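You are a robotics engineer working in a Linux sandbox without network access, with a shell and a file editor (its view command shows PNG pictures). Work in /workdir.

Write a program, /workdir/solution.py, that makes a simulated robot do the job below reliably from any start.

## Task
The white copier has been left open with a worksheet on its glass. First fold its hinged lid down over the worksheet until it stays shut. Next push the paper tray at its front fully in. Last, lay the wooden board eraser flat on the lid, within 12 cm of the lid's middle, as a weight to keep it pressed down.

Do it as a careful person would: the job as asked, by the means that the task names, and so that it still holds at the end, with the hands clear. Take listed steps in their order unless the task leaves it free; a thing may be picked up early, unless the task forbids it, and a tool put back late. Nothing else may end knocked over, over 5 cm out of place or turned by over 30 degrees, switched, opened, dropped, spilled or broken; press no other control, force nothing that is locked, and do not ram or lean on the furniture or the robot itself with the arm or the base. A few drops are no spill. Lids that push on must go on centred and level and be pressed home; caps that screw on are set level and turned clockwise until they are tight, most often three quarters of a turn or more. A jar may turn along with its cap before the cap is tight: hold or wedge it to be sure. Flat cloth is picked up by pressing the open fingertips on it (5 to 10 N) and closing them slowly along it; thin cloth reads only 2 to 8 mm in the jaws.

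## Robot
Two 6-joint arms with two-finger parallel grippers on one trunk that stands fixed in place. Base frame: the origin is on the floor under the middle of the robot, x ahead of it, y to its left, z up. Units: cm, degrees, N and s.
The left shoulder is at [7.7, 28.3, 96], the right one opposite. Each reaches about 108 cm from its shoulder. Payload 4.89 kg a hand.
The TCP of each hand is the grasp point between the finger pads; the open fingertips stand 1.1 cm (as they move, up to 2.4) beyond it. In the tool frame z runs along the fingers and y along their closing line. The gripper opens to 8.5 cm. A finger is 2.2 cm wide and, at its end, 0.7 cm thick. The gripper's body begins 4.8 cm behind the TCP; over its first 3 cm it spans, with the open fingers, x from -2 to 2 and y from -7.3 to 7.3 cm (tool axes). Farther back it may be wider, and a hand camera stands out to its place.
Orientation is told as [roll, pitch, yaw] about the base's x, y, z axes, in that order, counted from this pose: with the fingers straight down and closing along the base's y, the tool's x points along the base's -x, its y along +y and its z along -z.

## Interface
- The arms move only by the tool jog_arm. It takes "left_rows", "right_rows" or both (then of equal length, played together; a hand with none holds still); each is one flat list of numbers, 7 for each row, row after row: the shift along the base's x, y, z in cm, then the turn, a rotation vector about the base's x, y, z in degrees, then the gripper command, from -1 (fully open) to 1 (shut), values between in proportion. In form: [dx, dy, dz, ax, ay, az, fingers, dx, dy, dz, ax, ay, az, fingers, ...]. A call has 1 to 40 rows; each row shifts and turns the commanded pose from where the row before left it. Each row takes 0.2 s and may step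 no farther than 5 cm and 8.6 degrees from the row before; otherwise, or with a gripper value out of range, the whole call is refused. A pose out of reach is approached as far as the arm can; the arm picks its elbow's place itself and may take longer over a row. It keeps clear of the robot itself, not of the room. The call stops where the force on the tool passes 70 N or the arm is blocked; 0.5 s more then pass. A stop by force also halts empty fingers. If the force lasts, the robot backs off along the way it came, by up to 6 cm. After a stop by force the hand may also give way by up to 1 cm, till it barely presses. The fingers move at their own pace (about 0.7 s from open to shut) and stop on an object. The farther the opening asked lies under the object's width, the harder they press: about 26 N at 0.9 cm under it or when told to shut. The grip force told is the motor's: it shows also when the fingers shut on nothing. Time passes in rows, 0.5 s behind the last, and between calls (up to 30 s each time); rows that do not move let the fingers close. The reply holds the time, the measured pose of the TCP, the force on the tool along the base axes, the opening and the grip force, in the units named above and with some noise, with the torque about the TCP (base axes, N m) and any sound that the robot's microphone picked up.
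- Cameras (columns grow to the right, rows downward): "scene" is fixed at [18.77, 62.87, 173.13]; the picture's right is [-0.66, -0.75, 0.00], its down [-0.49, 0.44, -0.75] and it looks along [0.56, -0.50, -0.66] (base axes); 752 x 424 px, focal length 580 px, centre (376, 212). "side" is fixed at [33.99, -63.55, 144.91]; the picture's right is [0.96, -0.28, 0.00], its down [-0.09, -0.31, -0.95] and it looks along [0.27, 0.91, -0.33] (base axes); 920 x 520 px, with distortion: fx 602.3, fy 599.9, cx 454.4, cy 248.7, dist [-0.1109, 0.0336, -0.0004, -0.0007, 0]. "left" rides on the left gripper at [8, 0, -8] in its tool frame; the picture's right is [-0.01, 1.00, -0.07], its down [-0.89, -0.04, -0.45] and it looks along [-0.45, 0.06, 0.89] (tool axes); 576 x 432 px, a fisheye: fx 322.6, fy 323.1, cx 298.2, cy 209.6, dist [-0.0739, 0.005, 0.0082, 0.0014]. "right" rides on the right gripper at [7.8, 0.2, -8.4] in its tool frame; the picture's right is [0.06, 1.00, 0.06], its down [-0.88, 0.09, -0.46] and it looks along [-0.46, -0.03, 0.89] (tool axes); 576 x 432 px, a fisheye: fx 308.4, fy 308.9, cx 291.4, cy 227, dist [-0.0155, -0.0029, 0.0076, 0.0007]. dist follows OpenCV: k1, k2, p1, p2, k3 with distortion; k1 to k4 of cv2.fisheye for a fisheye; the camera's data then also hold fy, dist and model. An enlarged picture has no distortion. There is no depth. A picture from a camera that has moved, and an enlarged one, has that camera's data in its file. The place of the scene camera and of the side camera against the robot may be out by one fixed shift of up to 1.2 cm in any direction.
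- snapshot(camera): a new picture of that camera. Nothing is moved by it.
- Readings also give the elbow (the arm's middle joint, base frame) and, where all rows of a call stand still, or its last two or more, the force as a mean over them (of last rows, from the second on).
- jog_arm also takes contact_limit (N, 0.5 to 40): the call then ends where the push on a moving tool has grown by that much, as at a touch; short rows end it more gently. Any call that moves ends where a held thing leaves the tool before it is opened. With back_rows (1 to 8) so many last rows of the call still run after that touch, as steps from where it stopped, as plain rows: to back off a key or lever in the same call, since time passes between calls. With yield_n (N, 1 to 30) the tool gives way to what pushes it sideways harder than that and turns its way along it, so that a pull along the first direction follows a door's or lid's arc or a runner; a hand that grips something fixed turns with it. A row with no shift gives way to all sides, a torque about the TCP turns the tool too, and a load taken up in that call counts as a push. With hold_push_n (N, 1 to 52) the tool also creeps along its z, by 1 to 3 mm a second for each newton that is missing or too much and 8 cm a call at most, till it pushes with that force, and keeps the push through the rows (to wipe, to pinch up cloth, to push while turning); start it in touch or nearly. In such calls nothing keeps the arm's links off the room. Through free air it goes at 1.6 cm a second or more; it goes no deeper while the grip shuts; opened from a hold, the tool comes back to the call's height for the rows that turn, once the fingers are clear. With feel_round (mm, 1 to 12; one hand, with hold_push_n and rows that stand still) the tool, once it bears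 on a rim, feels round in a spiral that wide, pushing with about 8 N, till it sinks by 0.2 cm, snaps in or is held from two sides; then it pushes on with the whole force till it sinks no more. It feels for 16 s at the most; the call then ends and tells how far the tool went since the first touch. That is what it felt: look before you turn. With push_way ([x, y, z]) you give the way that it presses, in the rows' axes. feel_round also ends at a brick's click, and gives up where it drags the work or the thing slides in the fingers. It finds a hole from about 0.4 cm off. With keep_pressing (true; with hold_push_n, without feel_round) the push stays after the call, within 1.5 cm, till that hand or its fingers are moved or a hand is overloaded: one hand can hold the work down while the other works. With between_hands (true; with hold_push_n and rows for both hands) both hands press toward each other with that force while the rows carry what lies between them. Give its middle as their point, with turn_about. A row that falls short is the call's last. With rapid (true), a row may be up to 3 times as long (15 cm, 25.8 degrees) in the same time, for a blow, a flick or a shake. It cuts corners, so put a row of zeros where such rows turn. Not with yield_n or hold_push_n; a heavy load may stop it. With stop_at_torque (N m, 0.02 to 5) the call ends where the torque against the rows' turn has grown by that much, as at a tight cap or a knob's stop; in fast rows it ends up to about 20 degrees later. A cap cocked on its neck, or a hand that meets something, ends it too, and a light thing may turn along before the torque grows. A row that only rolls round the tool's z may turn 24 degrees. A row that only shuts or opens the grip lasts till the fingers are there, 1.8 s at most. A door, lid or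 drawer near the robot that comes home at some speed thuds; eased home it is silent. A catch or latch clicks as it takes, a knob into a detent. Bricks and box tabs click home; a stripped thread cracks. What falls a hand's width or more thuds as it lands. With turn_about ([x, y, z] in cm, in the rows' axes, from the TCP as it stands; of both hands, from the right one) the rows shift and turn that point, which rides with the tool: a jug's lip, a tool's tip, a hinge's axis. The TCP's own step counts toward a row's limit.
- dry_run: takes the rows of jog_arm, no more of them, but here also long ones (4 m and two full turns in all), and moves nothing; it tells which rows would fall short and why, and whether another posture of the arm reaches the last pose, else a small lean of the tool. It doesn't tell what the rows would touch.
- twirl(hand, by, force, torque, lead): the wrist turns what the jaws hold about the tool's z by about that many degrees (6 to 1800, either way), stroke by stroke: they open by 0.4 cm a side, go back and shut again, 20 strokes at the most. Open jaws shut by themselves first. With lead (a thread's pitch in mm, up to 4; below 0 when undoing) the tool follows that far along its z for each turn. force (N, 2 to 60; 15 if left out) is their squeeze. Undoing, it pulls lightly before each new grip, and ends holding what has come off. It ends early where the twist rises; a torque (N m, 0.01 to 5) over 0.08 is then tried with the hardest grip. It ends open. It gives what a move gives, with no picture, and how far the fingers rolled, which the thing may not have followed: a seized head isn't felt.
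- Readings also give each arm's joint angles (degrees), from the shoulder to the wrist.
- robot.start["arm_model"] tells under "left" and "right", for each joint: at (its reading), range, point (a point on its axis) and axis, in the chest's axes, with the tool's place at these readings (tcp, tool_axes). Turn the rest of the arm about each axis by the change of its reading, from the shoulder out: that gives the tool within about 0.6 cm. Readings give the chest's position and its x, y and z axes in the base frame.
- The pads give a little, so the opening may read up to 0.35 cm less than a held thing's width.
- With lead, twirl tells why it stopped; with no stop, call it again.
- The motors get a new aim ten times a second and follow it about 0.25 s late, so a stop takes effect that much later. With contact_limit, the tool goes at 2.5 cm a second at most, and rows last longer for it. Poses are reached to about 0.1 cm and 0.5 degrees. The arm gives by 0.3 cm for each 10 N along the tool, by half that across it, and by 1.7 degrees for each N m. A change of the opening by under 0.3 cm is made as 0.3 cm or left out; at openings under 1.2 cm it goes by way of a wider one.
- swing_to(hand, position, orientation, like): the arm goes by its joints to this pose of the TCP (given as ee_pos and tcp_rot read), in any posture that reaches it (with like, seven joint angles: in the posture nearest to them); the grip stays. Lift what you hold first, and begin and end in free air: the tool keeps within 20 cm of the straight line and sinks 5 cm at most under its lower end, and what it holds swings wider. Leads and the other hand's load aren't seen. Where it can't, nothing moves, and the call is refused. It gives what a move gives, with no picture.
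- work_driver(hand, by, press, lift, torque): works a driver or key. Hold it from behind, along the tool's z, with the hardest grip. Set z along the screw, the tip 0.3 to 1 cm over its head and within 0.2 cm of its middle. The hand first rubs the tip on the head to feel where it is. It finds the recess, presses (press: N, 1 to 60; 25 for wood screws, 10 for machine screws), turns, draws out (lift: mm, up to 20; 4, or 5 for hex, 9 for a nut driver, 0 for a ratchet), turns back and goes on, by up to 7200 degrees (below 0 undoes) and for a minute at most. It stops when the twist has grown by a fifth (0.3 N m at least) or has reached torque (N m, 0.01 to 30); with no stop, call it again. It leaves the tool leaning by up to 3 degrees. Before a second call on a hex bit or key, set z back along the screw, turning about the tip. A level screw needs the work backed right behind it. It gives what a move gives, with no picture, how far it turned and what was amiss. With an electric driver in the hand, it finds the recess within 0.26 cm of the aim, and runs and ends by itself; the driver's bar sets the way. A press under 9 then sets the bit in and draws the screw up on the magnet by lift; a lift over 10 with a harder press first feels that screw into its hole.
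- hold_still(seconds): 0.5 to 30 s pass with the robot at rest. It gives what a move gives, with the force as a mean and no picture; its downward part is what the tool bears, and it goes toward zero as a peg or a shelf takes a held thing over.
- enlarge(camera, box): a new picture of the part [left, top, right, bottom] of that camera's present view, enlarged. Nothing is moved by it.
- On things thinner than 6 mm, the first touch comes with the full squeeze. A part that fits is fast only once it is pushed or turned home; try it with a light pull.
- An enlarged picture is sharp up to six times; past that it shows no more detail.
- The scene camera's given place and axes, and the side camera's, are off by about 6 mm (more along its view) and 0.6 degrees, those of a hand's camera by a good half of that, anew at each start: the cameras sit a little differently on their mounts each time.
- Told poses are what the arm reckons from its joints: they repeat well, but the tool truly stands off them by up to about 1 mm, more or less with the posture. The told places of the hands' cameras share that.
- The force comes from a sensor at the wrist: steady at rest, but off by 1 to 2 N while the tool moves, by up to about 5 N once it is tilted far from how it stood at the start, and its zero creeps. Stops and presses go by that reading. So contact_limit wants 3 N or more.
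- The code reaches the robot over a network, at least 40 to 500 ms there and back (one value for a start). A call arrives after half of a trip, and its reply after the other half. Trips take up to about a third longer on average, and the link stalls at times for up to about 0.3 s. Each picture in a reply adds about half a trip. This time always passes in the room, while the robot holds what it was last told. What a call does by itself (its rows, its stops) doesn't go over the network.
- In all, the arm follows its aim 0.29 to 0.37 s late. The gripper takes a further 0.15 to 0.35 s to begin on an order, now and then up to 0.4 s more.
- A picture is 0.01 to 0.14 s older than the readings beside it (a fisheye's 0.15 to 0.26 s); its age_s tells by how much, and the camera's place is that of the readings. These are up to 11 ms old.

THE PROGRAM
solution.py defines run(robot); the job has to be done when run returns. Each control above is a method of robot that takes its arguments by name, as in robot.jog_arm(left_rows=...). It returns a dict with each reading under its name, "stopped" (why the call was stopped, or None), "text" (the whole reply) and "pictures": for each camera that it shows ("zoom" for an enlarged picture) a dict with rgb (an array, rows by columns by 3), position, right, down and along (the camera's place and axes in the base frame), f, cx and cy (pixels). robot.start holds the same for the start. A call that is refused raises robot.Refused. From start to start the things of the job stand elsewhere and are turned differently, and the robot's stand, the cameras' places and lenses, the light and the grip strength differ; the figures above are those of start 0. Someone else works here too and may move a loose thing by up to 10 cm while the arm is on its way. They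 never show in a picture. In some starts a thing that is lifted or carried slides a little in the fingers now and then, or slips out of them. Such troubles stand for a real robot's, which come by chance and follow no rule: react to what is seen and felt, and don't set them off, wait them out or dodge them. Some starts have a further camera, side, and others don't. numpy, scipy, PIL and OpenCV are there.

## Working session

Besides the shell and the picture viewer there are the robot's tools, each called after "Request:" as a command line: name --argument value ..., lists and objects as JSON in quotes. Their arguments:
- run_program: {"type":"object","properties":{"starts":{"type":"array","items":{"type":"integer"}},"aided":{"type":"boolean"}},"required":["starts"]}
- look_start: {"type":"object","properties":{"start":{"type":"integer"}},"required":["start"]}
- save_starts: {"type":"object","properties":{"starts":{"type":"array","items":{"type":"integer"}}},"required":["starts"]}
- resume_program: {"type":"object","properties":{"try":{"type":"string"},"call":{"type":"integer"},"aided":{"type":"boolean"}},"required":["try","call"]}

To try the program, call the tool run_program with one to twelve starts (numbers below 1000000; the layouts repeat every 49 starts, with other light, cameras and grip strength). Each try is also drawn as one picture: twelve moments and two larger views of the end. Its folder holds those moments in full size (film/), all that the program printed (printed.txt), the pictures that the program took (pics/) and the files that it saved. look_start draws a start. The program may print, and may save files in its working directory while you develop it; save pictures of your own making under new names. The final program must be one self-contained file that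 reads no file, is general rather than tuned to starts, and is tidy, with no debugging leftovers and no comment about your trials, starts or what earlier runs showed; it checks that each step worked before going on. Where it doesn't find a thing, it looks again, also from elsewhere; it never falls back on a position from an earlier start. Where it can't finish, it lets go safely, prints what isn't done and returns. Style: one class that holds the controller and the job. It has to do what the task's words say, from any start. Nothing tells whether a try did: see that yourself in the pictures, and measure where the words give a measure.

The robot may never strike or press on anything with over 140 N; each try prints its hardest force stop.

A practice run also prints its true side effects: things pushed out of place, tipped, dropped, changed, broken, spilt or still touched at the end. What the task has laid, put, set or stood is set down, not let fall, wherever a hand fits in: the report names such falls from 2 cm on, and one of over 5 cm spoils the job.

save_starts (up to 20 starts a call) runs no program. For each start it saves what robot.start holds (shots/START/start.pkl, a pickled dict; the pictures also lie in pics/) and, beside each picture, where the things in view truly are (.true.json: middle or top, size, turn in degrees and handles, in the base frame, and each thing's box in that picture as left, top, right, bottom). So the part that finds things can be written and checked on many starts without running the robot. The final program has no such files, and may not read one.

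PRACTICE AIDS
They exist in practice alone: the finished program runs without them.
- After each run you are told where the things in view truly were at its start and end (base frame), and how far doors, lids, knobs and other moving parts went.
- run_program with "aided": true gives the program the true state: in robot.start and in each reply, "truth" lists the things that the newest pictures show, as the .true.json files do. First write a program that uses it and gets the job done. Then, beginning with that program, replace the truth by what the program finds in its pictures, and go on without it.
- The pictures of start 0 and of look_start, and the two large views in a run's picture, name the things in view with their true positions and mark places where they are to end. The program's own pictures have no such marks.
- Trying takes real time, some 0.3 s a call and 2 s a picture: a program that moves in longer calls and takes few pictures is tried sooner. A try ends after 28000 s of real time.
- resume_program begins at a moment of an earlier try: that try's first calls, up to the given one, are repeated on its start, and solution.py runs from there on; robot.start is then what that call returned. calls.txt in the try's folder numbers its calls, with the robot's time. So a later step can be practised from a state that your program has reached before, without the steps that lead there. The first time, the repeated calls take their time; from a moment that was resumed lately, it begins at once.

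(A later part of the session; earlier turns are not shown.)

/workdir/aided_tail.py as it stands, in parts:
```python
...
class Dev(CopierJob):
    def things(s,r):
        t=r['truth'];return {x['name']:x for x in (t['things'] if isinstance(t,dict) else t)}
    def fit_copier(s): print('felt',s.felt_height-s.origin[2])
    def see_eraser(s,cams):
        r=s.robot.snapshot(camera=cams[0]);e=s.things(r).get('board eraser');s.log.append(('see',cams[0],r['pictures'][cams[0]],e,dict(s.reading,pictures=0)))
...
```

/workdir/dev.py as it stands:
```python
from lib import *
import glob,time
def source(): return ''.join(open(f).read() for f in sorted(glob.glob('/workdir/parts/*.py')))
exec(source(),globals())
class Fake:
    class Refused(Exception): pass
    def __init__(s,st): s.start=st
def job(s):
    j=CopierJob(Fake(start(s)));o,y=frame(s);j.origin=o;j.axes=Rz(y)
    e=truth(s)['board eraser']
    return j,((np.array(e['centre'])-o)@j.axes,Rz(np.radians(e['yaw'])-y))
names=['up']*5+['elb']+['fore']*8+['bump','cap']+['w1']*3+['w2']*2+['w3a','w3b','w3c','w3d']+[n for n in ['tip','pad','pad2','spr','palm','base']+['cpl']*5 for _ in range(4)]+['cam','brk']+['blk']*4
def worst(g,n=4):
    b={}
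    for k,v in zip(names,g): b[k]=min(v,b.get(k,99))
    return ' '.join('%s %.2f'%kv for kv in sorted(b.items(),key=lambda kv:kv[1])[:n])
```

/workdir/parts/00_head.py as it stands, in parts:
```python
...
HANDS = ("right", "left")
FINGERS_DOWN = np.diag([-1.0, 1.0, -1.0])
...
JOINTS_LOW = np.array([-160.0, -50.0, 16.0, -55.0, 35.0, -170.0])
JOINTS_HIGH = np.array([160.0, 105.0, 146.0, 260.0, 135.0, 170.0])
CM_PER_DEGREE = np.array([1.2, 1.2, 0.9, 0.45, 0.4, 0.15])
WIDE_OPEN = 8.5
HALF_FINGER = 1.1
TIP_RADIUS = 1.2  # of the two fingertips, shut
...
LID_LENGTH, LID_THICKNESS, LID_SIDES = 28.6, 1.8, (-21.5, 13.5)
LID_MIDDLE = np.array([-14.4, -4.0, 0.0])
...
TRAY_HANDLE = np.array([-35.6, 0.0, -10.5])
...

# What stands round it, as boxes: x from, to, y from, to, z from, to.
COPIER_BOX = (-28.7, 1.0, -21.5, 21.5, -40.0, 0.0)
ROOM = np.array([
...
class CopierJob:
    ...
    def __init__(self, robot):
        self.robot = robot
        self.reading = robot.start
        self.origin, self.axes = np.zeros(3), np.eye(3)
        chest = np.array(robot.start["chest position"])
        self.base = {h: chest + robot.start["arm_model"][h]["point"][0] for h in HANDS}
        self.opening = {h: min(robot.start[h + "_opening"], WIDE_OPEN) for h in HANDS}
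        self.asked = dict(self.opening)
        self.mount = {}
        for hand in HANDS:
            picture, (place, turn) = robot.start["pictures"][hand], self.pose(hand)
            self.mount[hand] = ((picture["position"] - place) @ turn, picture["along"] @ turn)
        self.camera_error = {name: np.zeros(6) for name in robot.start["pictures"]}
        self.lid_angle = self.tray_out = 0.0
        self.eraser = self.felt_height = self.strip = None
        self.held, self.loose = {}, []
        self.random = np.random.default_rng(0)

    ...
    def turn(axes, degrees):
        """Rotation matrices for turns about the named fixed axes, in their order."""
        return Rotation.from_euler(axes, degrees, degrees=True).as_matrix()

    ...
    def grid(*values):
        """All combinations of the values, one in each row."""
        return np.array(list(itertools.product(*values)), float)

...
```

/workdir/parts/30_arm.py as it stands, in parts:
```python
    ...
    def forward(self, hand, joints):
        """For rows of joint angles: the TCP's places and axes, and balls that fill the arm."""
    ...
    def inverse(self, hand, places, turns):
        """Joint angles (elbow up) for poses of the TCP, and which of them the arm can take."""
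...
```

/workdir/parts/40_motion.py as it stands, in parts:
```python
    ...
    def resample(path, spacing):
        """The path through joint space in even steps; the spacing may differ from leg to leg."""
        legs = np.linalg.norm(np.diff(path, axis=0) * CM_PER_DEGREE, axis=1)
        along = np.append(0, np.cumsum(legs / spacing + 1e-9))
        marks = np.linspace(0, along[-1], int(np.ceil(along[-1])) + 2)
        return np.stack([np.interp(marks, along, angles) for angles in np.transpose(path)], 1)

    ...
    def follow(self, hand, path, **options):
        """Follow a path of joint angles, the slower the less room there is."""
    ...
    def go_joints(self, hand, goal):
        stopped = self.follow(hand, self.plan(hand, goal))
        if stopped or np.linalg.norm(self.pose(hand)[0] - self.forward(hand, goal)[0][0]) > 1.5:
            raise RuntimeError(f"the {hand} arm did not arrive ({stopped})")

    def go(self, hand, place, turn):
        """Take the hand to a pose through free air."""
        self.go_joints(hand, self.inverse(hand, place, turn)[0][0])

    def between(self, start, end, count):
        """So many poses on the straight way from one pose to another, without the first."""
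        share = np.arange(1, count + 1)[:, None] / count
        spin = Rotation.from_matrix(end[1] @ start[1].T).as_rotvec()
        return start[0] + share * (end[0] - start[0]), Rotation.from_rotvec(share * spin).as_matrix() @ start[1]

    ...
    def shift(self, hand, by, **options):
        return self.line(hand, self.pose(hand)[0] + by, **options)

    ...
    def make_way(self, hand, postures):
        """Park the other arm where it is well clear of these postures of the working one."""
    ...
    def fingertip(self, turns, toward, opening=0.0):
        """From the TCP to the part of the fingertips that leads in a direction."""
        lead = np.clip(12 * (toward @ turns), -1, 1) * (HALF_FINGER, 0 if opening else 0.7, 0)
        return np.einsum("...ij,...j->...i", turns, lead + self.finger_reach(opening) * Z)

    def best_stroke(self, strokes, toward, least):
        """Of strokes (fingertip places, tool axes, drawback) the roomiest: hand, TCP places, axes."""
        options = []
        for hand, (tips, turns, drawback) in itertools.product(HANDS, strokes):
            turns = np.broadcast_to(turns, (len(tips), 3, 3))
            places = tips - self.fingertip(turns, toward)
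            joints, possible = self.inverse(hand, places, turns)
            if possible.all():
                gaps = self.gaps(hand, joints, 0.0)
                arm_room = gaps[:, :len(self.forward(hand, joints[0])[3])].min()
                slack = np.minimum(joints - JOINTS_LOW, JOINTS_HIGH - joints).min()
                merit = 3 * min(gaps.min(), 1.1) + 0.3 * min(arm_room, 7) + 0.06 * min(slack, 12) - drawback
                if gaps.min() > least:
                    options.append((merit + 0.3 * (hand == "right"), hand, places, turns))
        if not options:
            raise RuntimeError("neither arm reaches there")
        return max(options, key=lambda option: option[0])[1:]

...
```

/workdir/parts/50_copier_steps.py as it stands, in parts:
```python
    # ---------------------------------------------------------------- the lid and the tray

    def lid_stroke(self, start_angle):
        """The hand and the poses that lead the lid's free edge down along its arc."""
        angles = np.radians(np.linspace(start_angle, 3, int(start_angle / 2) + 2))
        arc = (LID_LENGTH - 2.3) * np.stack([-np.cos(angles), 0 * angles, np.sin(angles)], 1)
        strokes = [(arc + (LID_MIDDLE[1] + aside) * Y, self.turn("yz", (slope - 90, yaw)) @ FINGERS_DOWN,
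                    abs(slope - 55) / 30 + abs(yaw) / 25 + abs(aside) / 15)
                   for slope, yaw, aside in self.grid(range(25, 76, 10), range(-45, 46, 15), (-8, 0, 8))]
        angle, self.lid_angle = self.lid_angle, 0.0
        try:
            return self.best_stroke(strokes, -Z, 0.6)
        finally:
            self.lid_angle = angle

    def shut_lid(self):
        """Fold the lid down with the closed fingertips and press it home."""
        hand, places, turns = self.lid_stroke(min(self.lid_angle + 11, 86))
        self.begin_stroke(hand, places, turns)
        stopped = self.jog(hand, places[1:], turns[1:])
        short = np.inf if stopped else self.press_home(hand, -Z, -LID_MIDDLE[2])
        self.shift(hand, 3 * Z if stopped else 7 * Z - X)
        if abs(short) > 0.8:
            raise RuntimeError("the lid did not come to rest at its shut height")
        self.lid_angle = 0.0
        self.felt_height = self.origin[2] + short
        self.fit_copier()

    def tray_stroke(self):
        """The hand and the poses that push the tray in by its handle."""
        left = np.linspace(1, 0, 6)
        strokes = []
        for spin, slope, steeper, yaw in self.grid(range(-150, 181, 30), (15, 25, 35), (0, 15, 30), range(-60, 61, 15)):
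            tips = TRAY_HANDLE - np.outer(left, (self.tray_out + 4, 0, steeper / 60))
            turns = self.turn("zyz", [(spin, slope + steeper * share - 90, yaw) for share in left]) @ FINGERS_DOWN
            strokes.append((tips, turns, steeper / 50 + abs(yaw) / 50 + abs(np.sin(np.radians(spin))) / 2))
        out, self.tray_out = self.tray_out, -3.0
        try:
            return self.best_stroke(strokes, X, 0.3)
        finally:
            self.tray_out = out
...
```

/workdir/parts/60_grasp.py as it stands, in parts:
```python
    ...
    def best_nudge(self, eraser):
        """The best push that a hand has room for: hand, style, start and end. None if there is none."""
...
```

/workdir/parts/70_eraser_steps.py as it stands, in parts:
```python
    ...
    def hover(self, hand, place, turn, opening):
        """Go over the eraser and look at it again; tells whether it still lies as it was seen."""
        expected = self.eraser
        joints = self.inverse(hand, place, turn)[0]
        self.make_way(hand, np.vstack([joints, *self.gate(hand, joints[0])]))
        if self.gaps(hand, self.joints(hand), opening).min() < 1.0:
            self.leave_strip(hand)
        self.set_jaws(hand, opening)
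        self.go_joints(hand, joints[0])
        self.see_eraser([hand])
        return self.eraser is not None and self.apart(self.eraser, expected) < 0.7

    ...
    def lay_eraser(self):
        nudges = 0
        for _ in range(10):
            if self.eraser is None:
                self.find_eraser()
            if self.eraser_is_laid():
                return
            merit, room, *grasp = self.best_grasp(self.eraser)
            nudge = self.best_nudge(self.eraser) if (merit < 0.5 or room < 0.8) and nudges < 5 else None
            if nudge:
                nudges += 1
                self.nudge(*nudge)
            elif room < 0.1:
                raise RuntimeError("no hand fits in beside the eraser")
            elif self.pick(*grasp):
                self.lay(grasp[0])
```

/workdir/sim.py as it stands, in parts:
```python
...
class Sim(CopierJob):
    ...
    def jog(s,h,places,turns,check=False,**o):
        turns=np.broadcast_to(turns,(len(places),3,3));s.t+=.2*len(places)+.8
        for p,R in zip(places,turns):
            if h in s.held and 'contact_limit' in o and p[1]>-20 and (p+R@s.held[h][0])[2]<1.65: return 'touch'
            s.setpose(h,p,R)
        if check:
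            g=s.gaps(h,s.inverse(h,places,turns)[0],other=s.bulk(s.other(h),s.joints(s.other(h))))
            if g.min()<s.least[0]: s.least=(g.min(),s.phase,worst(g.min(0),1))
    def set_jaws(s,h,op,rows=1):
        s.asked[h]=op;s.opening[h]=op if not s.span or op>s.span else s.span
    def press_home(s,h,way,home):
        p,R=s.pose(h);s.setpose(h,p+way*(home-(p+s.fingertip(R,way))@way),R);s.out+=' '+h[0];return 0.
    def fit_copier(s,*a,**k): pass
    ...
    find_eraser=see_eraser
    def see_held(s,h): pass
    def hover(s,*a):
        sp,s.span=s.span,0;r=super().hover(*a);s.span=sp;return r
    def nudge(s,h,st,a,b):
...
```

```bash
cd /workdir && python - <<'E'
p='parts/40_motion.py';s=open(p).read()
old=s[s.index("    def best_stroke"):s.index("    def press_home")]
new='''    def best_stroke(self, tips, turns, drawbacks, toward, least):
        """Of strokes (rows of fingertip places and tool axes) the roomiest: its hand and postures."""
        turns = np.broadcast_to(turns, (*tips.shape, 3)).reshape(-1, 3, 3)
        places = tips.reshape(-1, 3) - self.fingertip(turns, toward)
        options = []
        for hand in HANDS:
            joints, possible = self.inverse(hand, places, turns)
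            possible = possible.reshape(len(tips), -1).all(1)
            for path, drawback in zip(joints.reshape(len(tips), -1, 6)[possible], drawbacks[possible]):
                gaps = self.gaps(hand, path, 0.0)
                slack = np.minimum(path - JOINTS_LOW, JOINTS_HIGH - path).min()
                merit = 3 * min(gaps.min(), 1.1) + 0.3 * min(gaps[:, :ARM_BALLS].min(), 7) + 0.06 * min(slack, 12)
                if gaps.min() > least:
                    options.append((merit - drawback + 0.3 * (hand == "right"), hand, path))
        if not options:
            raise RuntimeError("neither arm reaches there")
        return max(options, key=lambda option: option[0])[1:]

    def begin_stroke(self, hand, path):
        self.make_way(hand, path)
        self.set_jaws(hand, 0.0)
        self.go_joints(hand, path[0])

'''
s=s.replace(old,new)
old=s[s.index("    def go(self"):s.index("    def between")]
s=s.replace(old,'').replace('go_joints','go')
s=s.replace('''    def go(self, hand, goal):
''','''    def go(self, hand, goal):
        """Take the arm to a posture through free air."""
''')
open(p,'w').write(s)
p='parts/70_eraser_steps.py';s=open(p).read().replace('go_joints','go')
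s=s.replace("nudge = self.best_nudge(self.eraser) if (merit < 0.5 or room < 0.8) and nudges < 5 else None","""cramped = merit < 0.5 - 0.15 * nudges or room < 0.8 - 0.06 * nudges
            nudge = self.best_nudge(self.eraser) if cramped and nudges < 6 else None""")
open(p,'w').write(s)
p='parts/00_head.py';s=open(p).read().replace("WIDE_OPEN = 8.5\n","ARM_BALLS = 25  # so many balls outline an arm without its hand\nWIDE_OPEN = 8.5\n");open(p,'w').write(s)
open('parts/50_copier_steps.py','w').write('''    # ---------------------------------------------------------------- the lid and the tray

    def lid_stroke(self):
        """The hand and the postures that lead the lid's free edge down along its arc."""
        angles = np.radians(np.linspace(min(self.lid_angle + 12, 86), 3, 16))
        arc = (LID_LENGTH - 2.3) * np.stack([-np.cos(angles), 0 * angles, np.sin(angles)], 1)
        slope, yaw, aside = self.grid(range(25, 76, 10), range(-45, 46, 15), (-8, 0, 8)).T
        tips = arc + (LID_MIDDLE[1] + aside)[:, None, None] * Y
        turns = self.turn("yz", np.column_stack([slope - 90, yaw]))[:, None] @ FINGERS_DOWN
        angle, self.lid_angle = self.lid_angle, 0.0
        try:
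            return self.best_stroke(tips, turns, abs(slope - 55) / 30 + abs(yaw) / 25 + abs(aside) / 15, -Z, 0.6)
        finally:
            self.lid_angle = angle

    def shut_lid(self):
        """Fold the lid down with the closed fingertips and press it home."""
        hand, path = self.lid_stroke()
        self.begin_stroke(hand, path)
        stopped = self.jog(hand, *self.forward(hand, self.resample(path, 1.5)[1:])[:2])
        short = np.inf if stopped else self.press_home(hand, -Z, -LID_MIDDLE[2])
        self.shift(hand, 3 * Z if stopped else 7 * Z - X)
        if abs(short) > 0.8:
            raise RuntimeError("the lid did not come to rest at its shut height")
        self.lid_angle = 0.0
        self.felt_height = self.origin[2] + short
        self.fit_copier()

    def tray_stroke(self):
        """The hand and the postures that push the tray in; the fingers may begin steeper than they end."""
        ahead = np.append(np.linspace(self.tray_out + 3.5, 0.8, 6), 0)
        styles = self.grid(range(-150, 181, 30), (20, 35, 65, 95), (20, 35, 50, 65), range(-60, 61, 15), (-3, 0, 3))
        spin, first, last, yaw, aside = styles.T[..., None]
        steeper = (first - last) * ahead / ahead[0]
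        tips = TRAY_HANDLE + np.stack(np.broadcast_arrays(-ahead, aside, -np.maximum(steeper, 0) / 45), -1)
        angles = np.stack(np.broadcast_arrays(spin, last + steeper - 90, yaw), -1)
        turns = (self.turn("zyz", angles.reshape(-1, 3)) @ FINGERS_DOWN).reshape(*tips.shape, 3)
        drawbacks = abs(first - last) / 80 + abs(yaw) / 50 + abs(np.sin(np.radians(spin))) / 2 + abs(aside) / 10
        out, self.tray_out = self.tray_out, -3.0
        try:
            return self.best_stroke(tips, turns, drawbacks[:, 0], X, 0.3)
        finally:
            self.tray_out = out

    def push_tray(self):
        """Push the tray in by its handle till it stands against its stop."""
        hand, path = self.tray_stroke()
        self.begin_stroke(hand, path)
        self.follow(hand, path[:-1], contact_limit=35)
        short = self.press_home(hand, X, TRAY_HANDLE[0])
        self.follow(hand, [self.joints(hand), *path[4:1:-1]])
        if abs(short) > 0.7:
            raise RuntimeError("the tray did not stop at its shut place")
        self.tray_out = 0.0

''')
open('parts/45_view.py','w').write('''    def viewpoints(self, hand, target, distance):
        """Postures from which the hand's camera sees the target past the fingers, and their merits."""
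        lens, along = self.mount[hand]
        angles = self.grid(range(-150, 181, 30), range(-40, 41, 10), range(-40, 41, 10))
        turns = self.turn("zyx", angles) @ FINGERS_DOWN
        sights = turns @ self.turn("y", 8) @ along
        joints, possible = self.inverse(hand, target - distance * sights - turns @ lens, turns)
        possible &= ~self.hidden(target, target - distance * sights, [COPIER_BOX])
        joints, sights = joints[possible], sights[possible]
        if not len(joints):
            return joints, np.zeros(0)
        travel = np.linalg.norm((joints - self.joints(hand)) * CM_PER_DEGREE, axis=1)
        room = self.gaps(hand, joints).min(1)
        return joints[room > 2], (np.minimum(room, 5) - travel / 60 - 8 * sights[:, 2])[room > 2]

    @staticmethod
    def hidden(points, eyes, boxes):
        """Whether any of the boxes stands between each point and its eye."""
        way = eyes - points + 1e-9
        covered = np.zeros(way.shape[:-1], bool)
        for box in np.asarray(boxes):
            one, two = (box[::2] - points) / way, (box[1::2] - points) / way
            covered |= np.maximum(np.minimum(one, two).max(-1), 0) < np.minimum(np.maximum(one, two).min(-1), 1)
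        return covered

''')
E
cat > t.py <<'E'
from sim import *
for s in range(36):
    j,e=job(s);o='%d'%s
    for h in HANDS:
        q,m=j.viewpoints(h,np.array([-16,-23.5,-8.8]),33)
        o+=' %s n%d'%(h,len(q))
        if len(q):
            p,R=j.forward(h,q)[:2];sp=np.degrees(np.arctan2(-R[:,1,0],-R[:,0,0]))
            o+=' m%.1f %s spins %s'%(m.max(),p[m.argmax()],sorted(set((np.round(sp[m>m.max()-3]/30)*30).astype(int).tolist())))
    print(o)
E
OMP_NUM_THREADS=1 python t.py; OMP_NUM_THREADS=1 python sim.py "range(36)" | awk '{print $1,$2,$3,$(NF-8),$(NF-7),$(NF-6),$(NF-5),$(NF-4),$(NF-2), ($0~/FAIL/?"FAIL":"")}' | paste - - - 
```

```text
0 right n57 m11.8 [-24.45 -20.53  12.2 ] spins [-180, -150, 0, 30, 60, 90, 120, 150, 180] left n113 m11.7 [-18.13 -18.12  13.99] spins [-180, -150, -120, -90, -60, -30, 0, 30, 60, 90, 120, 150, 180]
1 right n126 m11.8 [-22.04 -21.63  13.37] spins [-180, -150, -120, -90, -30, 0, 30, 60, 90, 120, 150, 180] left n0
2 right n125 m11.9 [-21.08 -19.17  13.77] spins [-180, -150, -120, -90, -60, -30, 0, 30, 60, 90, 120, 150, 180] left n0
3 right n63 m11.8 [-23.49 -21.1   13.31] spins [-180, -150, -30, 0, 30, 60, 90, 120, 150, 180] left n121 m11.9 [-18.72 -18.22  13.46] spins [-180, -150, -120, -90, -60, -30, 0, 30, 60, 90, 120, 150, 180]
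4 right n102 m12.0 [-20.31 -21.19  14.33] spins [-180, -150, -30, 0, 30, 60, 90, 120, 150, 180] left n6 m11.0 [-25.92 -15.24  10.27] spins [30, 60, 90]
5 right n82 m11.9 [-20.38 -20.58  13.79] spins [-180, -150, 0, 30, 60, 90, 120, 150, 180] left n10 m10.5 [-28.68 -17.36   9.41] spins [30, 60, 90]
6 right n49 m11.9 [-23.42 -21.31  12.21] spins [-180, -150, 30, 60, 90, 120, 150] left n133 m11.8 [-18.46 -15.15  13.65] spins [-150, -120, -90, -60, -30, 0, 30, 60, 90, 120, 150, 180]
7 right n117 m12.0 [-20.49 -21.11  13.81] spins [-180, -150, -120, -90, -60, -30, 0, 30, 60, 90, 120, 150, 180] left n0
8 right n58 m11.6 [-22.78 -19.14  12.86] spins [-150, 0, 30, 60, 90, 120, 150] left n10 m10.9 [-25.22 -15.84  11.17] spins [30, 60, 90, 120]
9 right n34 m11.6 [-25.7  -18.1   12.76] spins [30, 60, 90, 120, 150] left n75 m11.4 [-23.53 -19.24  13.02] spins [-180, -150, -120, -90, -60, -30, 0, 30, 60, 90, 120, 150, 180]
10 right n66 m11.7 [-19.42 -18.94  13.6 ] spins [-180, -150, 30, 60, 90, 120, 150] left n2 m9.4 [-32.09 -16.31   6.31] spins [60, 90]
11 right n135 m12.1 [-21.08 -20.62  13.9 ] spins [-180, -150, -120, -90, -60, -30, 0, 30, 60, 90, 120, 150, 180] left n0
12 right n57 m11.7 [-25.68 -21.42  12.78] spins [-180, -150, 0, 30, 60, 90, 120, 180] left n92 m11.7 [-17.23 -16.24  13.56] spins [-180, -150, -120, -90, -60, -30, 0, 30, 60, 90, 120, 150, 180]
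13 right n71 m11.7 [-22.13 -19.54  12.99] spins [-180, -150, 0, 30, 60, 90, 120, 150] left n21 m11.0 [-27.99 -17.72  10.55] spins [-180, 30, 60, 90, 120, 150]
14 right n130 m12.0 [-17.39 -17.8   14.05] spins [-180, -150, -120, -90, -60, -30, 0, 30, 60, 90, 120, 150, 180] left n0
15 right n72 m11.7 [-25.06 -22.31  13.54] spins [-180, -150, -120, -30, 0, 30, 60, 90, 120, 180] left n58 m11.7 [-19.27 -14.69  13.35] spins [-180, -150, 0, 30, 60, 90, 120, 150, 180]
16 right n58 m11.8 [-21.75 -20.01  14.22] spins [-180, 30, 60, 90, 120, 150] left n3 m10.1 [-29.09 -15.51   9.22] spins [60, 90]
17 right n56 m11.9 [-19.18 -19.    14.07] spins [-150, 0, 30, 60, 90, 120, 150] left n8 m10.5 [-28.39 -17.15   9.25] spins [30, 60, 90, 120]
18 right n66 m11.6 [-23.27 -20.22  12.27] spins [-180, -150, -120, 0, 30, 60, 90, 120, 180] left n37 m11.4 [-21.41 -16.76  13.2 ] spins [-180, 30, 60, 90, 150]
19 right n134 m11.9 [-17.92 -20.44  13.74] spins [-180, -150, -120, -90, -60, -30, 0, 30, 60, 90, 120, 150, 180] left n0
20 right n56 m11.9 [-25.52 -20.51  12.99] spins [30, 60, 90, 120, 150] left n13 m10.9 [-27.49 -16.29  11.05] spins [-180, 30, 60, 90, 120, 150]
21 right n74 m11.9 [-22.75 -20.99  13.42] spins [-180, -150, -120, -30, 0, 30, 60, 90, 120, 150, 180] left n52 m11.7 [-17.86 -15.46  14.01] spins [-150, 0, 30, 60, 90, 120, 150, 180]
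22 right n112 m12.0 [-17.46 -20.12  14.03] spins [-180, -150, -120, -90, -30, 0, 30, 60, 90, 120, 150, 180] left n6 m11.2 [-25.23 -14.32  10.44] spins [60, 90]
23 right n77 m11.9 [-20.28 -20.02  13.56] spins [-180, -150, 0, 30, 60, 90, 120, 150, 180] left n5 m10.5 [-30.5  -15.74   8.77] spins [30, 60, 90, 120]
24 right n39 m11.9 [-23.55 -18.37  12.44] spins [30, 60, 90, 120, 150] left n58 m11.4 [-25.04 -17.87  12.38] spins [-180, -150, -120, -90, -60, -30, 0, 30, 60, 90, 120, 180]
25 right n121 m11.9 [-19.64 -21.64  13.9 ] spins [-180, -150, -120, -90, -30, 0, 30, 60, 90, 120, 150, 180] left n1 m8.4 [-29.98 -15.84   7.42] spins [60]
26 right n138 m11.8 [-19.58 -20.07  14.4 ] spins [-180, -150, -120, -90, -60, -30, 0, 30, 60, 90, 120, 150, 180] left n0
27 right n55 m11.7 [-23.48 -21.71  13.22] spins [-180, -150, -120, -30, 0, 30, 60, 90, 120] left n75 m11.7 [-18.63 -15.21  13.45] spins [-150, -120, -90, -60, -30, 0, 30, 60, 90, 120, 150, 180]
28 right n74 m11.9 [-21.06 -20.74  13.06] spins [-180, -150, -30, 0, 30, 60, 90, 120, 150, 180] left n99 m11.9 [-17.84 -15.32  13.38] spins [-180, -150, -120, -90, -60, -30, 0, 30, 60, 90, 120, 150, 180]
29 right n80 m11.8 [-23.08 -21.16  12.72] spins [-180, -150, -120, 0, 30, 60, 90, 120, 180] left n87 m11.7 [-15.85 -16.55  13.7 ] spins [-180, -150, -120, -90, -30, 0, 30, 60, 90, 120, 150, 180]
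30 right n75 m11.7 [-22.25 -20.24  13.17] spins [-180, -150, 0, 30, 60, 90, 120, 150] left n12 m10.7 [-28.96 -18.01   9.57] spins [30, 60, 90, 120, 150]
31 right n127 m11.9 [-22.04 -22.23  13.73] spins [-180, -150, -120, -90, -60, -30, 0, 30, 60, 90, 120, 150, 180] left n0
32 right n45 m11.6 [-22.34 -19.56  13.8 ] spins [-150, 0, 30, 60, 90, 120, 150] left n0
33 right n67 m11.7 [-23.8 -19.6  12.9] spins [-180, -150, -120, -90, -30, 0, 30, 60, 90, 120, 180] left n71 m11.7 [-15.28 -14.88  12.41] spins [-180, -150, 0, 30, 60, 90, 120, 150, 180]
34 right n124 m12.0 [-18.35 -21.33  13.93] spins [-180, -150, -120, -90, -30, 0, 30, 60, 90, 120, 150, 180] left n5 m10.9 [-26.27 -15.86  10.39] spins [60, 90]
35 right n17 m11.0 [-29.93 -22.36  10.37] spins [-180, 30, 60, 90, 120, 150] left n115 m11.4 [-20.75 -18.66  12.88] spins [-180, -150, -120, -60, -30, 0, 30, 60, 90, 120, 150, 180]
0/0 l r least -1.67 tray spr -1.67 5s 	1/0 r r least -1.21 tray pad -1.21 3s 	2/0 r r least -1.21 tray pad -1.21 3s 
3/0 l r least -1.67 tray spr -1.67 5s 	4/0 r r least -1.65 tray pad -1.65 3s 	5/0 r r least -1.67 tray spr -1.67 8s 
6/0 l r least -1.69 tray spr -1.69 8s 	7/0 r r least -1.21 tray pad -1.21 3s 	8/0 r r least -1.79 tray spr -1.79 5s 
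9/0 l r least -1.69 tray spr -1.69 7s FAIL	10/0 r r least -1.78 tray spr -1.78 7s 	11/0 r l least -1.59 tray pad2 -1.59 3s 
12/0 l r least -1.69 tray spr -1.69 8s 	13/0 r r least -1.67 tray spr -1.67 5s 	14/0 r l least -1.20 tray tip -1.20 3s 
15/0 l r least -1.69 tray spr -1.69 4s 	16/0 r r least -1.66 tray spr -1.66 5s 	17/0 r r least -1.66 tray spr -1.66 5s 
18/0 l r least -1.75 tray spr -1.75 5s 	19/0 r l least -1.55 tray pad2 -1.55 3s 	20/0 r r least -1.65 tray spr -1.65 11s 
21/0 r r least -1.67 tray spr -1.67 7s 	22/0 r r least -1.20 tray tip -1.20 7s 	23/0 r r least -1.66 tray spr -1.66 7s 
24/0 r r least -1.68 tray spr -1.68 9s 	25/0 r r least -1.21 tray pad -1.21 3s 	26/0 r l least -1.59 tray pad2 -1.59 3s 
27/0 l r least -1.75 tray spr -1.75 5s 	28/0 l r least -1.67 tray spr -1.67 5s 	29/0 r r least -1.66 tray spr -1.66 5s 
30/0 r r least -1.67 tray spr -1.67 9s 	31/0 r l least -1.65 tray spr -1.65 3s 	32/0 r r least -1.75 tray spr -1.75 9s 
33/0 r r least -1.69 tray spr -1.69 4s 	34/0 r r least -1.21 tray pad -1.21 6s 	35/0 l r least -1.75 tray spr -1.75 4s 
```

```bash
cd /workdir && cat >> parts/45_view.py <<'E'
    def survey(self, hand, target):
        """Look down on a place twice, with the hand turned about between: that shows how its camera sits."""
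        joints, merits = self.viewpoints(hand, target, 33)
        if not len(joints):
            return []
        sides = self.forward(hand, joints)[1][:, :, 0]
        postures = joints[[merits.argmax(), (merits - 3 * sides @ sides[merits.argmax()]).argmax()]]
        self.make_way(hand, postures)
        self.surveyed.add(hand)
        views = []
        for posture in postures:
            self.go(hand, posture)
            views.append(self.look(hand))
        self.fit_copier(views)
        return views

E
python - <<'E'
p='parts/00_head.py';s=open(p).read().replace("self.held, self.loose = {}, []","self.held, self.loose, self.surveyed = {}, [], set()")
s=s.replace("\n# What stands round it","STRIP_SIGHT = np.array([-16.0, -23.5, -8.8])  # who sees this point sees all that lies there\n\n# What stands round it")
open(p,'w').write(s)
p='aided_tail.py';s=open(p).read()
s=s.replace("""    def fit_copier(s): print('felt',s.felt_height-s.origin[2])
""","""    def look(s,c,kind='look'):
        r=s.robot.snapshot(camera=c);s.log.append((kind,c,r['pictures'][c],s.things(r).get('board eraser'),dict(s.reading,pictures=0)))
    def fit_copier(s,v=None):
        if v is None:
            print('felt',s.felt_height-s.origin[2]);s.log.append(('felt',s.felt_height))
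            for c in s.camera_error: s.look(c,'lid')
    def push_tray(s):
        super().push_tray()
        for c in s.camera_error: s.look(c,'tray')
        s.survey('right',STRIP_SIGHT)
    def press_home(s,*a): r=super().press_home(*a);print('short',r);return r
    def hover(s,h,*a):
        if h not in s.surveyed: s.survey(h,STRIP_SIGHT)
        return super().hover(h,*a)
""").replace(",.7)\n        for _",",.15)\n        for _")
open(p,'w').write(s)
p='sim.py';s=open(p).read()
s=s.replace("        if check:\n","        if check and not (s.phase=='tray' and places[-1][2]<0 and places[0][2]<0):\n")
s=s.replace("    def see_held","    def look(s,c): pass\n    def push_tray(s): super().push_tray();s.phase='survey';s.survey('right',STRIP_SIGHT)\n    def see_held")
s=s.replace("        sp,s.span=","        if a[0] not in s.surveyed: s.survey(a[0],STRIP_SIGHT)\n        sp,s.span=")
open(p,'w').write(s)
E
OMP_NUM_THREADS=1 python sim.py "range(36)" | awk '{print $1,$2,$3,$(NF-8),$(NF-7),$(NF-6),$(NF-5),$(NF-4),$(NF-2), ($0~/FAIL/?"FAIL":"")}' | paste - - - ; cat parts/*.py aided_tail.py > solution.py
```

```text
0/0 l r least 1.82 pick tip 1.82 5s 	1/0 r r least 1.52 lay cap 1.60 3s 	2/0 r r least 1.47 pick cap 1.47 3s 
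3/0 l r least 1.93 lay w3a 1.93 5s 	4/0 r r least 1.42 pick cap 1.42 3s 	5/0 r r least 1.22 nudge cap 1.22 7s 
6/0 l r least 1.05 nudge tip 1.05 7s 	7/0 r r least 1.66 lay cap 1.66 3s 	8/0 r r least 1.05 pick bump 1.05 5s 
9/0 l r least 0.76 nudge bump 0.76 8s FAIL	10/0 r r least 1.22 pick cpl 1.22 8s 	11/0 r l least 1.21 pick cap 1.21 3s 
12/0 l r least 0.69 pick cpl 0.69 9s 	13/0 r r least 1.24 pick bump 1.24 5s 	14/0 r l least 0.53 tray up 0.53 3s 
15/0 l r least 1.39 lay cap 1.84 5s 	16/0 r r least 1.13 pick cpl 1.13 5s 	17/0 r r least 1.25 pick cpl 1.25 5s 
18/0 l r least 1.40 pick cpl 1.40 5s 	19/0 r l least 1.22 lay cap 1.34 3s 	20/0 r r least 0.86 pick cpl 0.86 11s 
21/0 r r least 1.83 lay cap 2.03 7s 	22/0 r r least 0.89 pick cap 0.89 7s 	23/0 r r least 1.46 pick cpl 1.46 7s 
24/0 r r least 0.32 pick cpl 0.32 8s 	25/0 r r least 1.73 lay cap 1.73 3s 	26/0 r l least 0.43 lay cap 1.07 3s 
27/0 l r least 1.48 lay cap 1.76 5s 	28/0 l r least 1.49 pick tip 1.49 5s 	29/0 r r least 1.50 pick cpl 1.50 4s 
30/0 r r least 0.12 pick cpl 0.12 8s 	31/0 r l least 1.58 tray up 1.58 3s 	32/0 r r least 0.30 nudge cpl 0.30 8s 
33/0 r r least 1.43 pick cpl 1.43 4s 	34/0 r r least 1.15 nudge cap 1.15 6s 	35/0 l r least 1.36 pick w2 1.36 4s 
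```

Request:
run_program --starts '[22,21,12,0,14,17,8,20]' --aided true

```text
start 22: the program ran to its end; ended at 163 s after 67 calls; force stops 0; side effects: none; picture: runs/015_start22/film.png
truly, at the start (base frame, cm): copier lid middle [72.5, -32.0, 102.9], turned to 47.6 degrees (shut 0.0, open 80.0); copier paper tray middle [55.3, -26.5, 81.7], slid to 8.6 (shut 0.0, open 22.0); board eraser middle [68.1, -55.1, 82.4], turned -12.0 degrees; framed tulip picture middle [55.9, -68.3, 134.4], turned 176.0 degrees
truly, at the end (base frame, cm): copier lid middle [68.6, -31.7, 92.0], turned to -0.0 degrees (shut 0.0, open 80.0); copier paper tray middle [64.0, -27.1, 81.7], slid to 0.0 (shut 0.0, open 22.0); board eraser middle [68.5, -31.3, 94.6], turned 22.0 degrees; sums worksheet middle [66.7, -31.3, 90.6], its own corners [[77.5, -17.4, 90.5], [55.9, -17.3, 90.5], [55.9, -45.2, 90.5], [77.5, -45.3, 90.6]], 100% lying open; copier middle [65.8, -27.2, 85.6], turned -94.0 degrees; stack of copier paper middle [64.6, -27.1, 82.0], turned -94.0 degrees; copier power key middle [71.5, -10.4, 90.9], slid to -0.0 (shut 0.0, open 0.3); copier copy key middle [62.0, -9.7, 90.9], slid to -0.0 (shut 0.0, open 0.3); copier plug middle [84.2, -58.6, 90.7], turned -94.0 degrees; copier cord middle [82.4, -54.6, 82.2]; pencil box middle [78.7, 6.9, 88.2], turned -94.0 degrees; yarn basket middle [70.0, -27.0, 61.8], turned -94.0 degrees; pocket paint case middle [64.4, 9.5, 82.1], turned -94.0 degrees
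truly, parts that move: copier lid turns from 0 (shut) to 80 (open) degrees: 47.6 at the start, -0 to 47.6 on the way, -0 at the end; copier paper tray slides from 0 (shut) to 220 (open) mm: 86 at the start, -0 to 86 on the way, 0 at the end; copier power key slides from 0 (shut) to 3 (open) mm: -0 at the start, -0 to -0 on the way, -0 at the end; copier copy key slides from 0 (shut) to 3 (open) mm: -0 at the start, -0 to -0 on the way, -0 at the end

start 21: the program ran to its end; ended at 65 s after 23 calls; force stops 0; side effects: none; picture: runs/015_start21/film.png
truly, at the start (base frame, cm): copier lid middle [81.6, 17.8, 101.3], turned to 47.6 degrees (shut 0.0, open 80.0); copier paper tray middle [64.2, 9.2, 80.1], slid to 10.0 (shut 0.0, open 22.0); board eraser middle [98.4, -0.7, 80.7], turned -50.0 degrees
truly, at the end (base frame, cm): copier lid middle [78.6, 15.4, 90.4], turned to -0.0 degrees (shut 0.0, open 80.0); copier paper tray middle [72.1, 15.6, 80.1], slid to 0.0 (shut 0.0, open 22.0); board eraser middle [98.4, -0.7, 80.7], turned -50.0 degrees; stack of copier paper middle [72.5, 15.9, 80.3], turned -51.0 degrees; copier copy key middle [58.7, 26.9, 89.2], slid to -0.0 (shut 0.0, open 0.3); sums worksheet middle [76.9, 14.3, 88.9], its own corners [[75.3, 31.9, 88.9], [59.5, 17.2, 88.9], [78.5, -3.2, 88.9], [94.3, 11.5, 88.9]], 100% lying open; copier middle [73.5, 16.7, 83.9], turned -51.0 degrees; copier power key middle [66.1, 32.9, 89.2], slid to -0.0 (shut 0.0, open 0.3); yarn cake middle [72.0, 16.1, 51.8]; yarn basket middle [76.4, 19.7, 60.1], turned -51.0 degrees; yarn cake middle [79.8, 6.4, 51.8]; yarn cake middle [64.1, 25.8, 51.8]; pocket paint case middle [47.3, 42.5, 80.4], turned -51.0 degrees
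truly, parts that move: copier lid turns from 0 (shut) to 80 (open) degrees: 47.6 at the start, -0 to 47.6 on the way, -0 at the end; copier paper tray slides from 0 (shut) to 220 (open) mm: 100 at the start, 0 to 100 on the way, 0 at the end; copier power key slides from 0 (shut) to 3 (open) mm: -0 at the start, -0 to -0 on the way, -0 at the end; copier copy key slides from 0 (shut) to 3 (open) mm: -0 at the start, -0 to -0 on the way, -0 at the end

start 12: the program ran to its end; ended at 60 s after 23 calls; force stops 0; side effects: none; picture: runs/015_start12/film.png
truly, at the start (base frame, cm): copier lid middle [81.1, 29.6, 103.8], turned to 52.1 degrees (shut 0.0, open 80.0); copier paper tray middle [62.7, 18.0, 81.8], slid to 11.64 (shut 0.0, open 22.0); board eraser middle [92.0, 9.5, 82.5], turned 50.0 degrees
truly, at the end (base frame, cm): copier lid middle [77.7, 26.4, 92.1], turned to -0.0 degrees (shut 0.0, open 80.0); copier paper tray middle [71.2, 26.1, 81.8], slid to 0.0 (shut 0.0, open 22.0); board eraser middle [92.0, 9.5, 82.5], turned 50.0 degrees; sums worksheet middle [76.1, 25.3, 90.6], its own corners [[73.1, 42.7, 90.6], [58.5, 26.8, 90.6], [79.1, 7.9, 90.6], [93.7, 23.8, 90.6]], 100% lying open; copier middle [72.5, 27.3, 85.7], turned -47.0 degrees; stack of copier paper middle [71.6, 26.5, 82.1], turned -47.0 degrees; copier copy key middle [57.0, 36.4, 91.0], slid to -0.0 (shut 0.0, open 0.3); copier power key middle [63.9, 42.9, 91.0], slid to -0.0 (shut 0.0, open 0.3); yarn cake middle [71.0, 26.6, 53.6]; copier plug middle [108.1, 19.8, 90.8], turned -46.0 degrees; copier cord middle [103.9, 21.2, 82.3]; yarn basket middle [75.2, 30.6, 61.8], turned -46.0 degrees; yarn cake middle [79.6, 17.5, 53.6]; yarn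 cake middle [62.4, 35.7, 53.6]; pocket paint case middle [44.4, 50.9, 82.2], turned -46.0 degrees
truly, parts that move: copier lid turns from 0 (shut) to 80 (open) degrees: 52.1 at the start, -0 to 52.1 on the way, -0 at the end; copier paper tray slides from 0 (shut) to 220 (open) mm: 116.4 at the start, -0 to 116.4 on the way, 0 at the end; copier power key slides from 0 (shut) to 3 (open) mm: -0 at the start, -0 to -0 on the way, -0 at the end; copier copy key slides from 0 (shut) to 3 (open) mm: -0 at the start, -0 to -0 on the way, -0 at the end

start 0: the program ran to its end; ended at 64 s after 24 calls; force stops 0; side effects: none; picture: runs/015_start0/film.png
truly, at the start (base frame, cm): copier lid middle [78.2, 34.4, 102.5], turned to 50.0 degrees (shut 0.0, open 80.0); copier paper tray middle [61.9, 24.2, 80.9], slid to 9.38 (shut 0.0, open 22.0); board eraser middle [89.5, 10.6, 81.6], turned -92.0 degrees
truly, at the end (base frame, cm): copier lid middle [75.1, 31.4, 91.2], turned to -0.0 degrees (shut 0.0, open 80.0); copier paper tray middle [67.0, 29.2, 80.9], slid to 2.4 (shut 0.0, open 22.0); board eraser middle [89.5, 10.6, 81.6], turned -92.0 degrees; stack of copier paper middle [67.3, 29.6, 81.2], turned -45.0 degrees; copier copy key middle [54.2, 40.9, 90.0], slid to -0.0 (shut 0.0, open 0.3); sums worksheet middle [73.6, 30.3, 89.7], its own corners [[70.2, 47.6, 89.7], [56.0, 31.3, 89.7], [77.1, 13.0, 89.7], [91.2, 29.2, 89.7]], 100% lying open; copier power key middle [61.0, 47.6, 90.0], slid to -0.0 (shut 0.0, open 0.3); copier middle [69.9, 32.2, 84.8], turned -45.0 degrees; pocket paint case middle [41.2, 55.1, 81.3], turned -45.0 degrees; yarn cake middle [68.4, 31.4, 52.7]; yarn basket middle [72.5, 35.5,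 60.9], turned -45.0 degrees; yarn cake middle [77.3, 22.6, 52.7]; yarn cake middle [59.6, 40.3, 52.6]
truly, parts that move: copier lid turns from 0 (shut) to 80 (open) degrees: 50 at the start, -0 to 50 on the way, -0 at the end; copier paper tray slides from 0 (shut) to 220 (open) mm: 93.8 at the start, -0 to 93.8 on the way, 24 at the end; copier power key slides from 0 (shut) to 3 (open) mm: -0 at the start, -0 to -0 on the way, -0 at the end; copier copy key slides from 0 (shut) to 3 (open) mm: -0 at the start, -0 to -0 on the way, -0 at the end

start 14: the program ran to its end; ended at 142 s after 56 calls; force stops 0; side effects: none; picture: runs/015_start14/film.png
truly, at the start (base frame, cm): copier lid middle [73.0, -44.8, 103.1], turned to 54.5 degrees (shut 0.0, open 80.0); copier paper tray middle [53.1, -39.3, 80.7], slid to 10.0 (shut 0.0, open 22.0); board eraser middle [66.8, -67.5, 81.4], turned -165.0 degrees
truly, at the end (base frame, cm): copier lid middle [67.7, -44.4, 91.0], turned to -0.0 degrees (shut 0.0, open 80.0); copier paper tray middle [63.1, -39.9, 80.7], slid to 0.0 (shut 0.0, open 22.0); board eraser middle [67.8, -44.1, 93.6], turned -166.0 degrees; sums worksheet middle [65.8, -44.1, 89.6], its own corners [[76.5, -30.0, 89.5], [54.9, -30.2, 89.5], [55.1, -58.1, 89.5], [76.7, -57.9, 89.6]], 100% lying open; copier middle [64.9, -40.0, 84.6], turned -94.0 degrees; copier power key middle [70.4, -23.1, 89.9], slid to -0.0 (shut 0.0, open 0.3); copier copy key middle [61.0, -22.5, 89.9], slid to -0.0 (shut 0.0, open 0.3); copier plug middle [83.7, -71.2, 89.7], turned -94.0 degrees; copier cord middle [81.8, -67.2, 81.2]; yarn basket middle [69.2, -39.8, 60.8], turned -94.0 degrees; pencil box middle [77.6,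 -6.7, 82.6], turned -97.0 degrees
truly, parts that move: copier lid turns from 0 (shut) to 80 (open) degrees: 54.5 at the start, -0 to 54.5 on the way, -0 at the end; copier paper tray slides from 0 (shut) to 220 (open) mm: 100 at the start, -0 to 100 on the way, 0 at the end; copier power key slides from 0 (shut) to 3 (open) mm: -0 at the start, -0 to -0 on the way, -0 at the end; copier copy key slides from 0 (shut) to 3 (open) mm: -0 at the start, -0 to -0 on the way, -0 at the end

start 17: the program ran to its end; ended at 65 s after 21 calls; force stops 0; side effects: none; picture: runs/015_start17/film.png
truly, at the start (base frame, cm): copier lid middle [93.8, -20.0, 101.0], turned to 43.9 degrees (shut 0.0, open 80.0); copier paper tray middle [76.7, -15.5, 80.5], slid to 8.87 (shut 0.0, open 22.0); board eraser middle [87.7, -45.6, 81.2], turned 147.0 degrees
truly, at the end (base frame, cm): copier lid middle [90.7, -20.0, 90.8], turned to -0.0 degrees (shut 0.0, open 80.0); copier paper tray middle [85.7, -15.6, 80.5], slid to 0.13 (shut 0.0, open 22.0); board eraser middle [87.7, -45.6, 81.2], turned 147.0 degrees; stack of copier paper middle [86.3, -15.6, 80.8], turned -91.0 degrees; copier copy key middle [82.9, 1.6, 89.7], slid to -0.0 (shut 0.0, open 0.3); sums worksheet middle [88.7, -19.7, 89.4], its own corners [[98.8, -5.2, 89.3], [77.2, -6.3, 89.3], [78.7, -34.2, 89.3], [100.2, -33.0, 89.4]], 100% lying open; copier middle [87.6, -15.6, 84.4], turned -91.0 degrees; copier power key middle [92.4, 1.5, 89.7], slid to -0.0 (shut 0.0, open 0.3); yarn cake middle [85.9, -15.2, 52.3]; yarn basket middle [91.6, -15.3, 60.6], turned -91.0 degrees; yarn cake middle [85.7, -27.7, 52.3]; yarn cake middle [86.1, -2.7, 52.3]; pocket paint case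 middle [83.9, 20.9, 80.9], turned -91.0 degrees
truly, parts that move: copier lid turns from 0 (shut) to 80 (open) degrees: 43.9 at the start, -0 to 43.9 on the way, -0 at the end; copier paper tray slides from 0 (shut) to 220 (open) mm: 88.7 at the start, -0 to 88.7 on the way, 1.3 at the end; copier power key slides from 0 (shut) to 3 (open) mm: -0 at the start, -0 to -0 on the way, -0 at the end; copier copy key slides from 0 (shut) to 3 (open) mm: -0 at the start, -0 to -0 on the way, -0 at the end

start 8: the program ran to its end; ended at 110 s after 47 calls; force stops 0; side effects: none; picture: runs/015_start8/film.png
truly, at the start (base frame, cm): copier lid middle [98.7, -11.7, 102.9], turned to 50.0 degrees (shut 0.0, open 80.0); copier paper tray middle [79.0, -8.9, 81.3], slid to 10.0 (shut 0.0, open 22.0); board eraser middle [92.6, -36.8, 82.0], turned -89.0 degrees
truly, at the end (base frame, cm): copier lid middle [94.3, -12.1, 91.6], turned to -0.0 degrees (shut 0.0, open 80.0); copier paper tray middle [89.0, -8.2, 81.3], slid to 0.0 (shut 0.0, open 22.0); board eraser middle [88.6, -15.1, 94.2], turned -49.0 degrees; sums worksheet middle [92.3, -12.0, 90.1], its own corners [[101.0, 3.4, 90.1], [79.6, 0.3, 90.1], [83.7, -27.3, 90.1], [105.0, -24.2, 90.1]], 100% lying open; copier middle [90.8, -8.1, 85.2], turned -86.0 degrees; stack of copier paper middle [89.7, -8.1, 81.6], turned -86.0 degrees; copier copy key middle [84.6, 8.7, 90.5], slid to -0.0 (shut 0.0, open 0.3); copier power key middle [94.0, 9.4, 90.5], slid to -0.0 (shut 0.0, open 0.3); copier plug middle [113.7, -36.4, 90.3], turned -86.0 degrees; copier cord middle [111.3, -32.7, 81.8]; yarn basket middle [95.0, -7.2, 61.3], turned -86.0 degrees
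truly, parts that move: copier lid turns from 0 (shut) to 80 (open) degrees: 50 at the start, -0 to 50 on the way, -0 at the end; copier paper tray slides from 0 (shut) to 220 (open) mm: 100 at the start, -0 to 100 on the way, 0 at the end; copier power key slides from 0 (shut) to 3 (open) mm: -0 at the start, -0 to -0 on the way, -0 at the end; copier copy key slides from 0 (shut) to 3 (open) mm: -0 at the start, -0 to -0 on the way, -0 at the end

start 20: the program ran to its end; ended at 68 s after 22 calls; force stops 0; side effects: the hand isn't clear of copier tray; picture: runs/015_start20/film.png
truly, at the start (base frame, cm): copier lid middle [95.4, -16.5, 102.4], turned to 53.9 degrees (shut 0.0, open 80.0); copier paper tray middle [76.9, -12.4, 80.1], slid to 8.38 (shut 0.0, open 22.0); board eraser middle [87.9, -40.1, 80.8], turned 167.0 degrees
truly, at the end (base frame, cm): copier lid middle [90.6, -16.6, 90.4], turned to -0.0 degrees (shut 0.0, open 80.0); copier paper tray middle [78.8, -12.4, 80.1], slid to 6.8 (shut 0.0, open 22.0); board eraser middle [87.9, -40.1, 80.8], turned 167.0 degrees; stack of copier paper middle [79.3, -12.4, 80.4], turned -89.0 degrees; copier copy key middle [82.2, 4.8, 89.2], slid to -0.0 (shut 0.0, open 0.3); copier middle [87.4, -12.3, 84.0], turned -89.0 degrees; copier power key middle [91.7, 4.9, 89.2], slid to -0.0 (shut 0.0, open 0.3); yarn cake middle [85.6, -11.8, 51.9]; yarn basket middle [91.3, -11.8, 60.1], turned -89.0 degrees; yarn cake middle [85.7, -24.3, 51.9]; yarn cake middle [85.4, 0.7, 51.8]; pocket paint case middle [82.6, 24.1, 80.5], turned -89.0 degrees
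truly, parts that move: copier lid turns from 0 (shut) to 80 (open) degrees: 53.9 at the start, -0 to 53.9 on the way, -0 at the end; copier paper tray slides from 0 (shut) to 220 (open) mm: 83.8 at the start, -0 to 83.8 on the way, 68 at the end; copier power key slides from 0 (shut) to 3 (open) mm: -0 at the start, -0 to -0 on the way, -0 at the end; copier copy key slides from 0 (shut) to 3 (open) mm: -0 at the start, -0 to -0 on the way, -0 at the end
```

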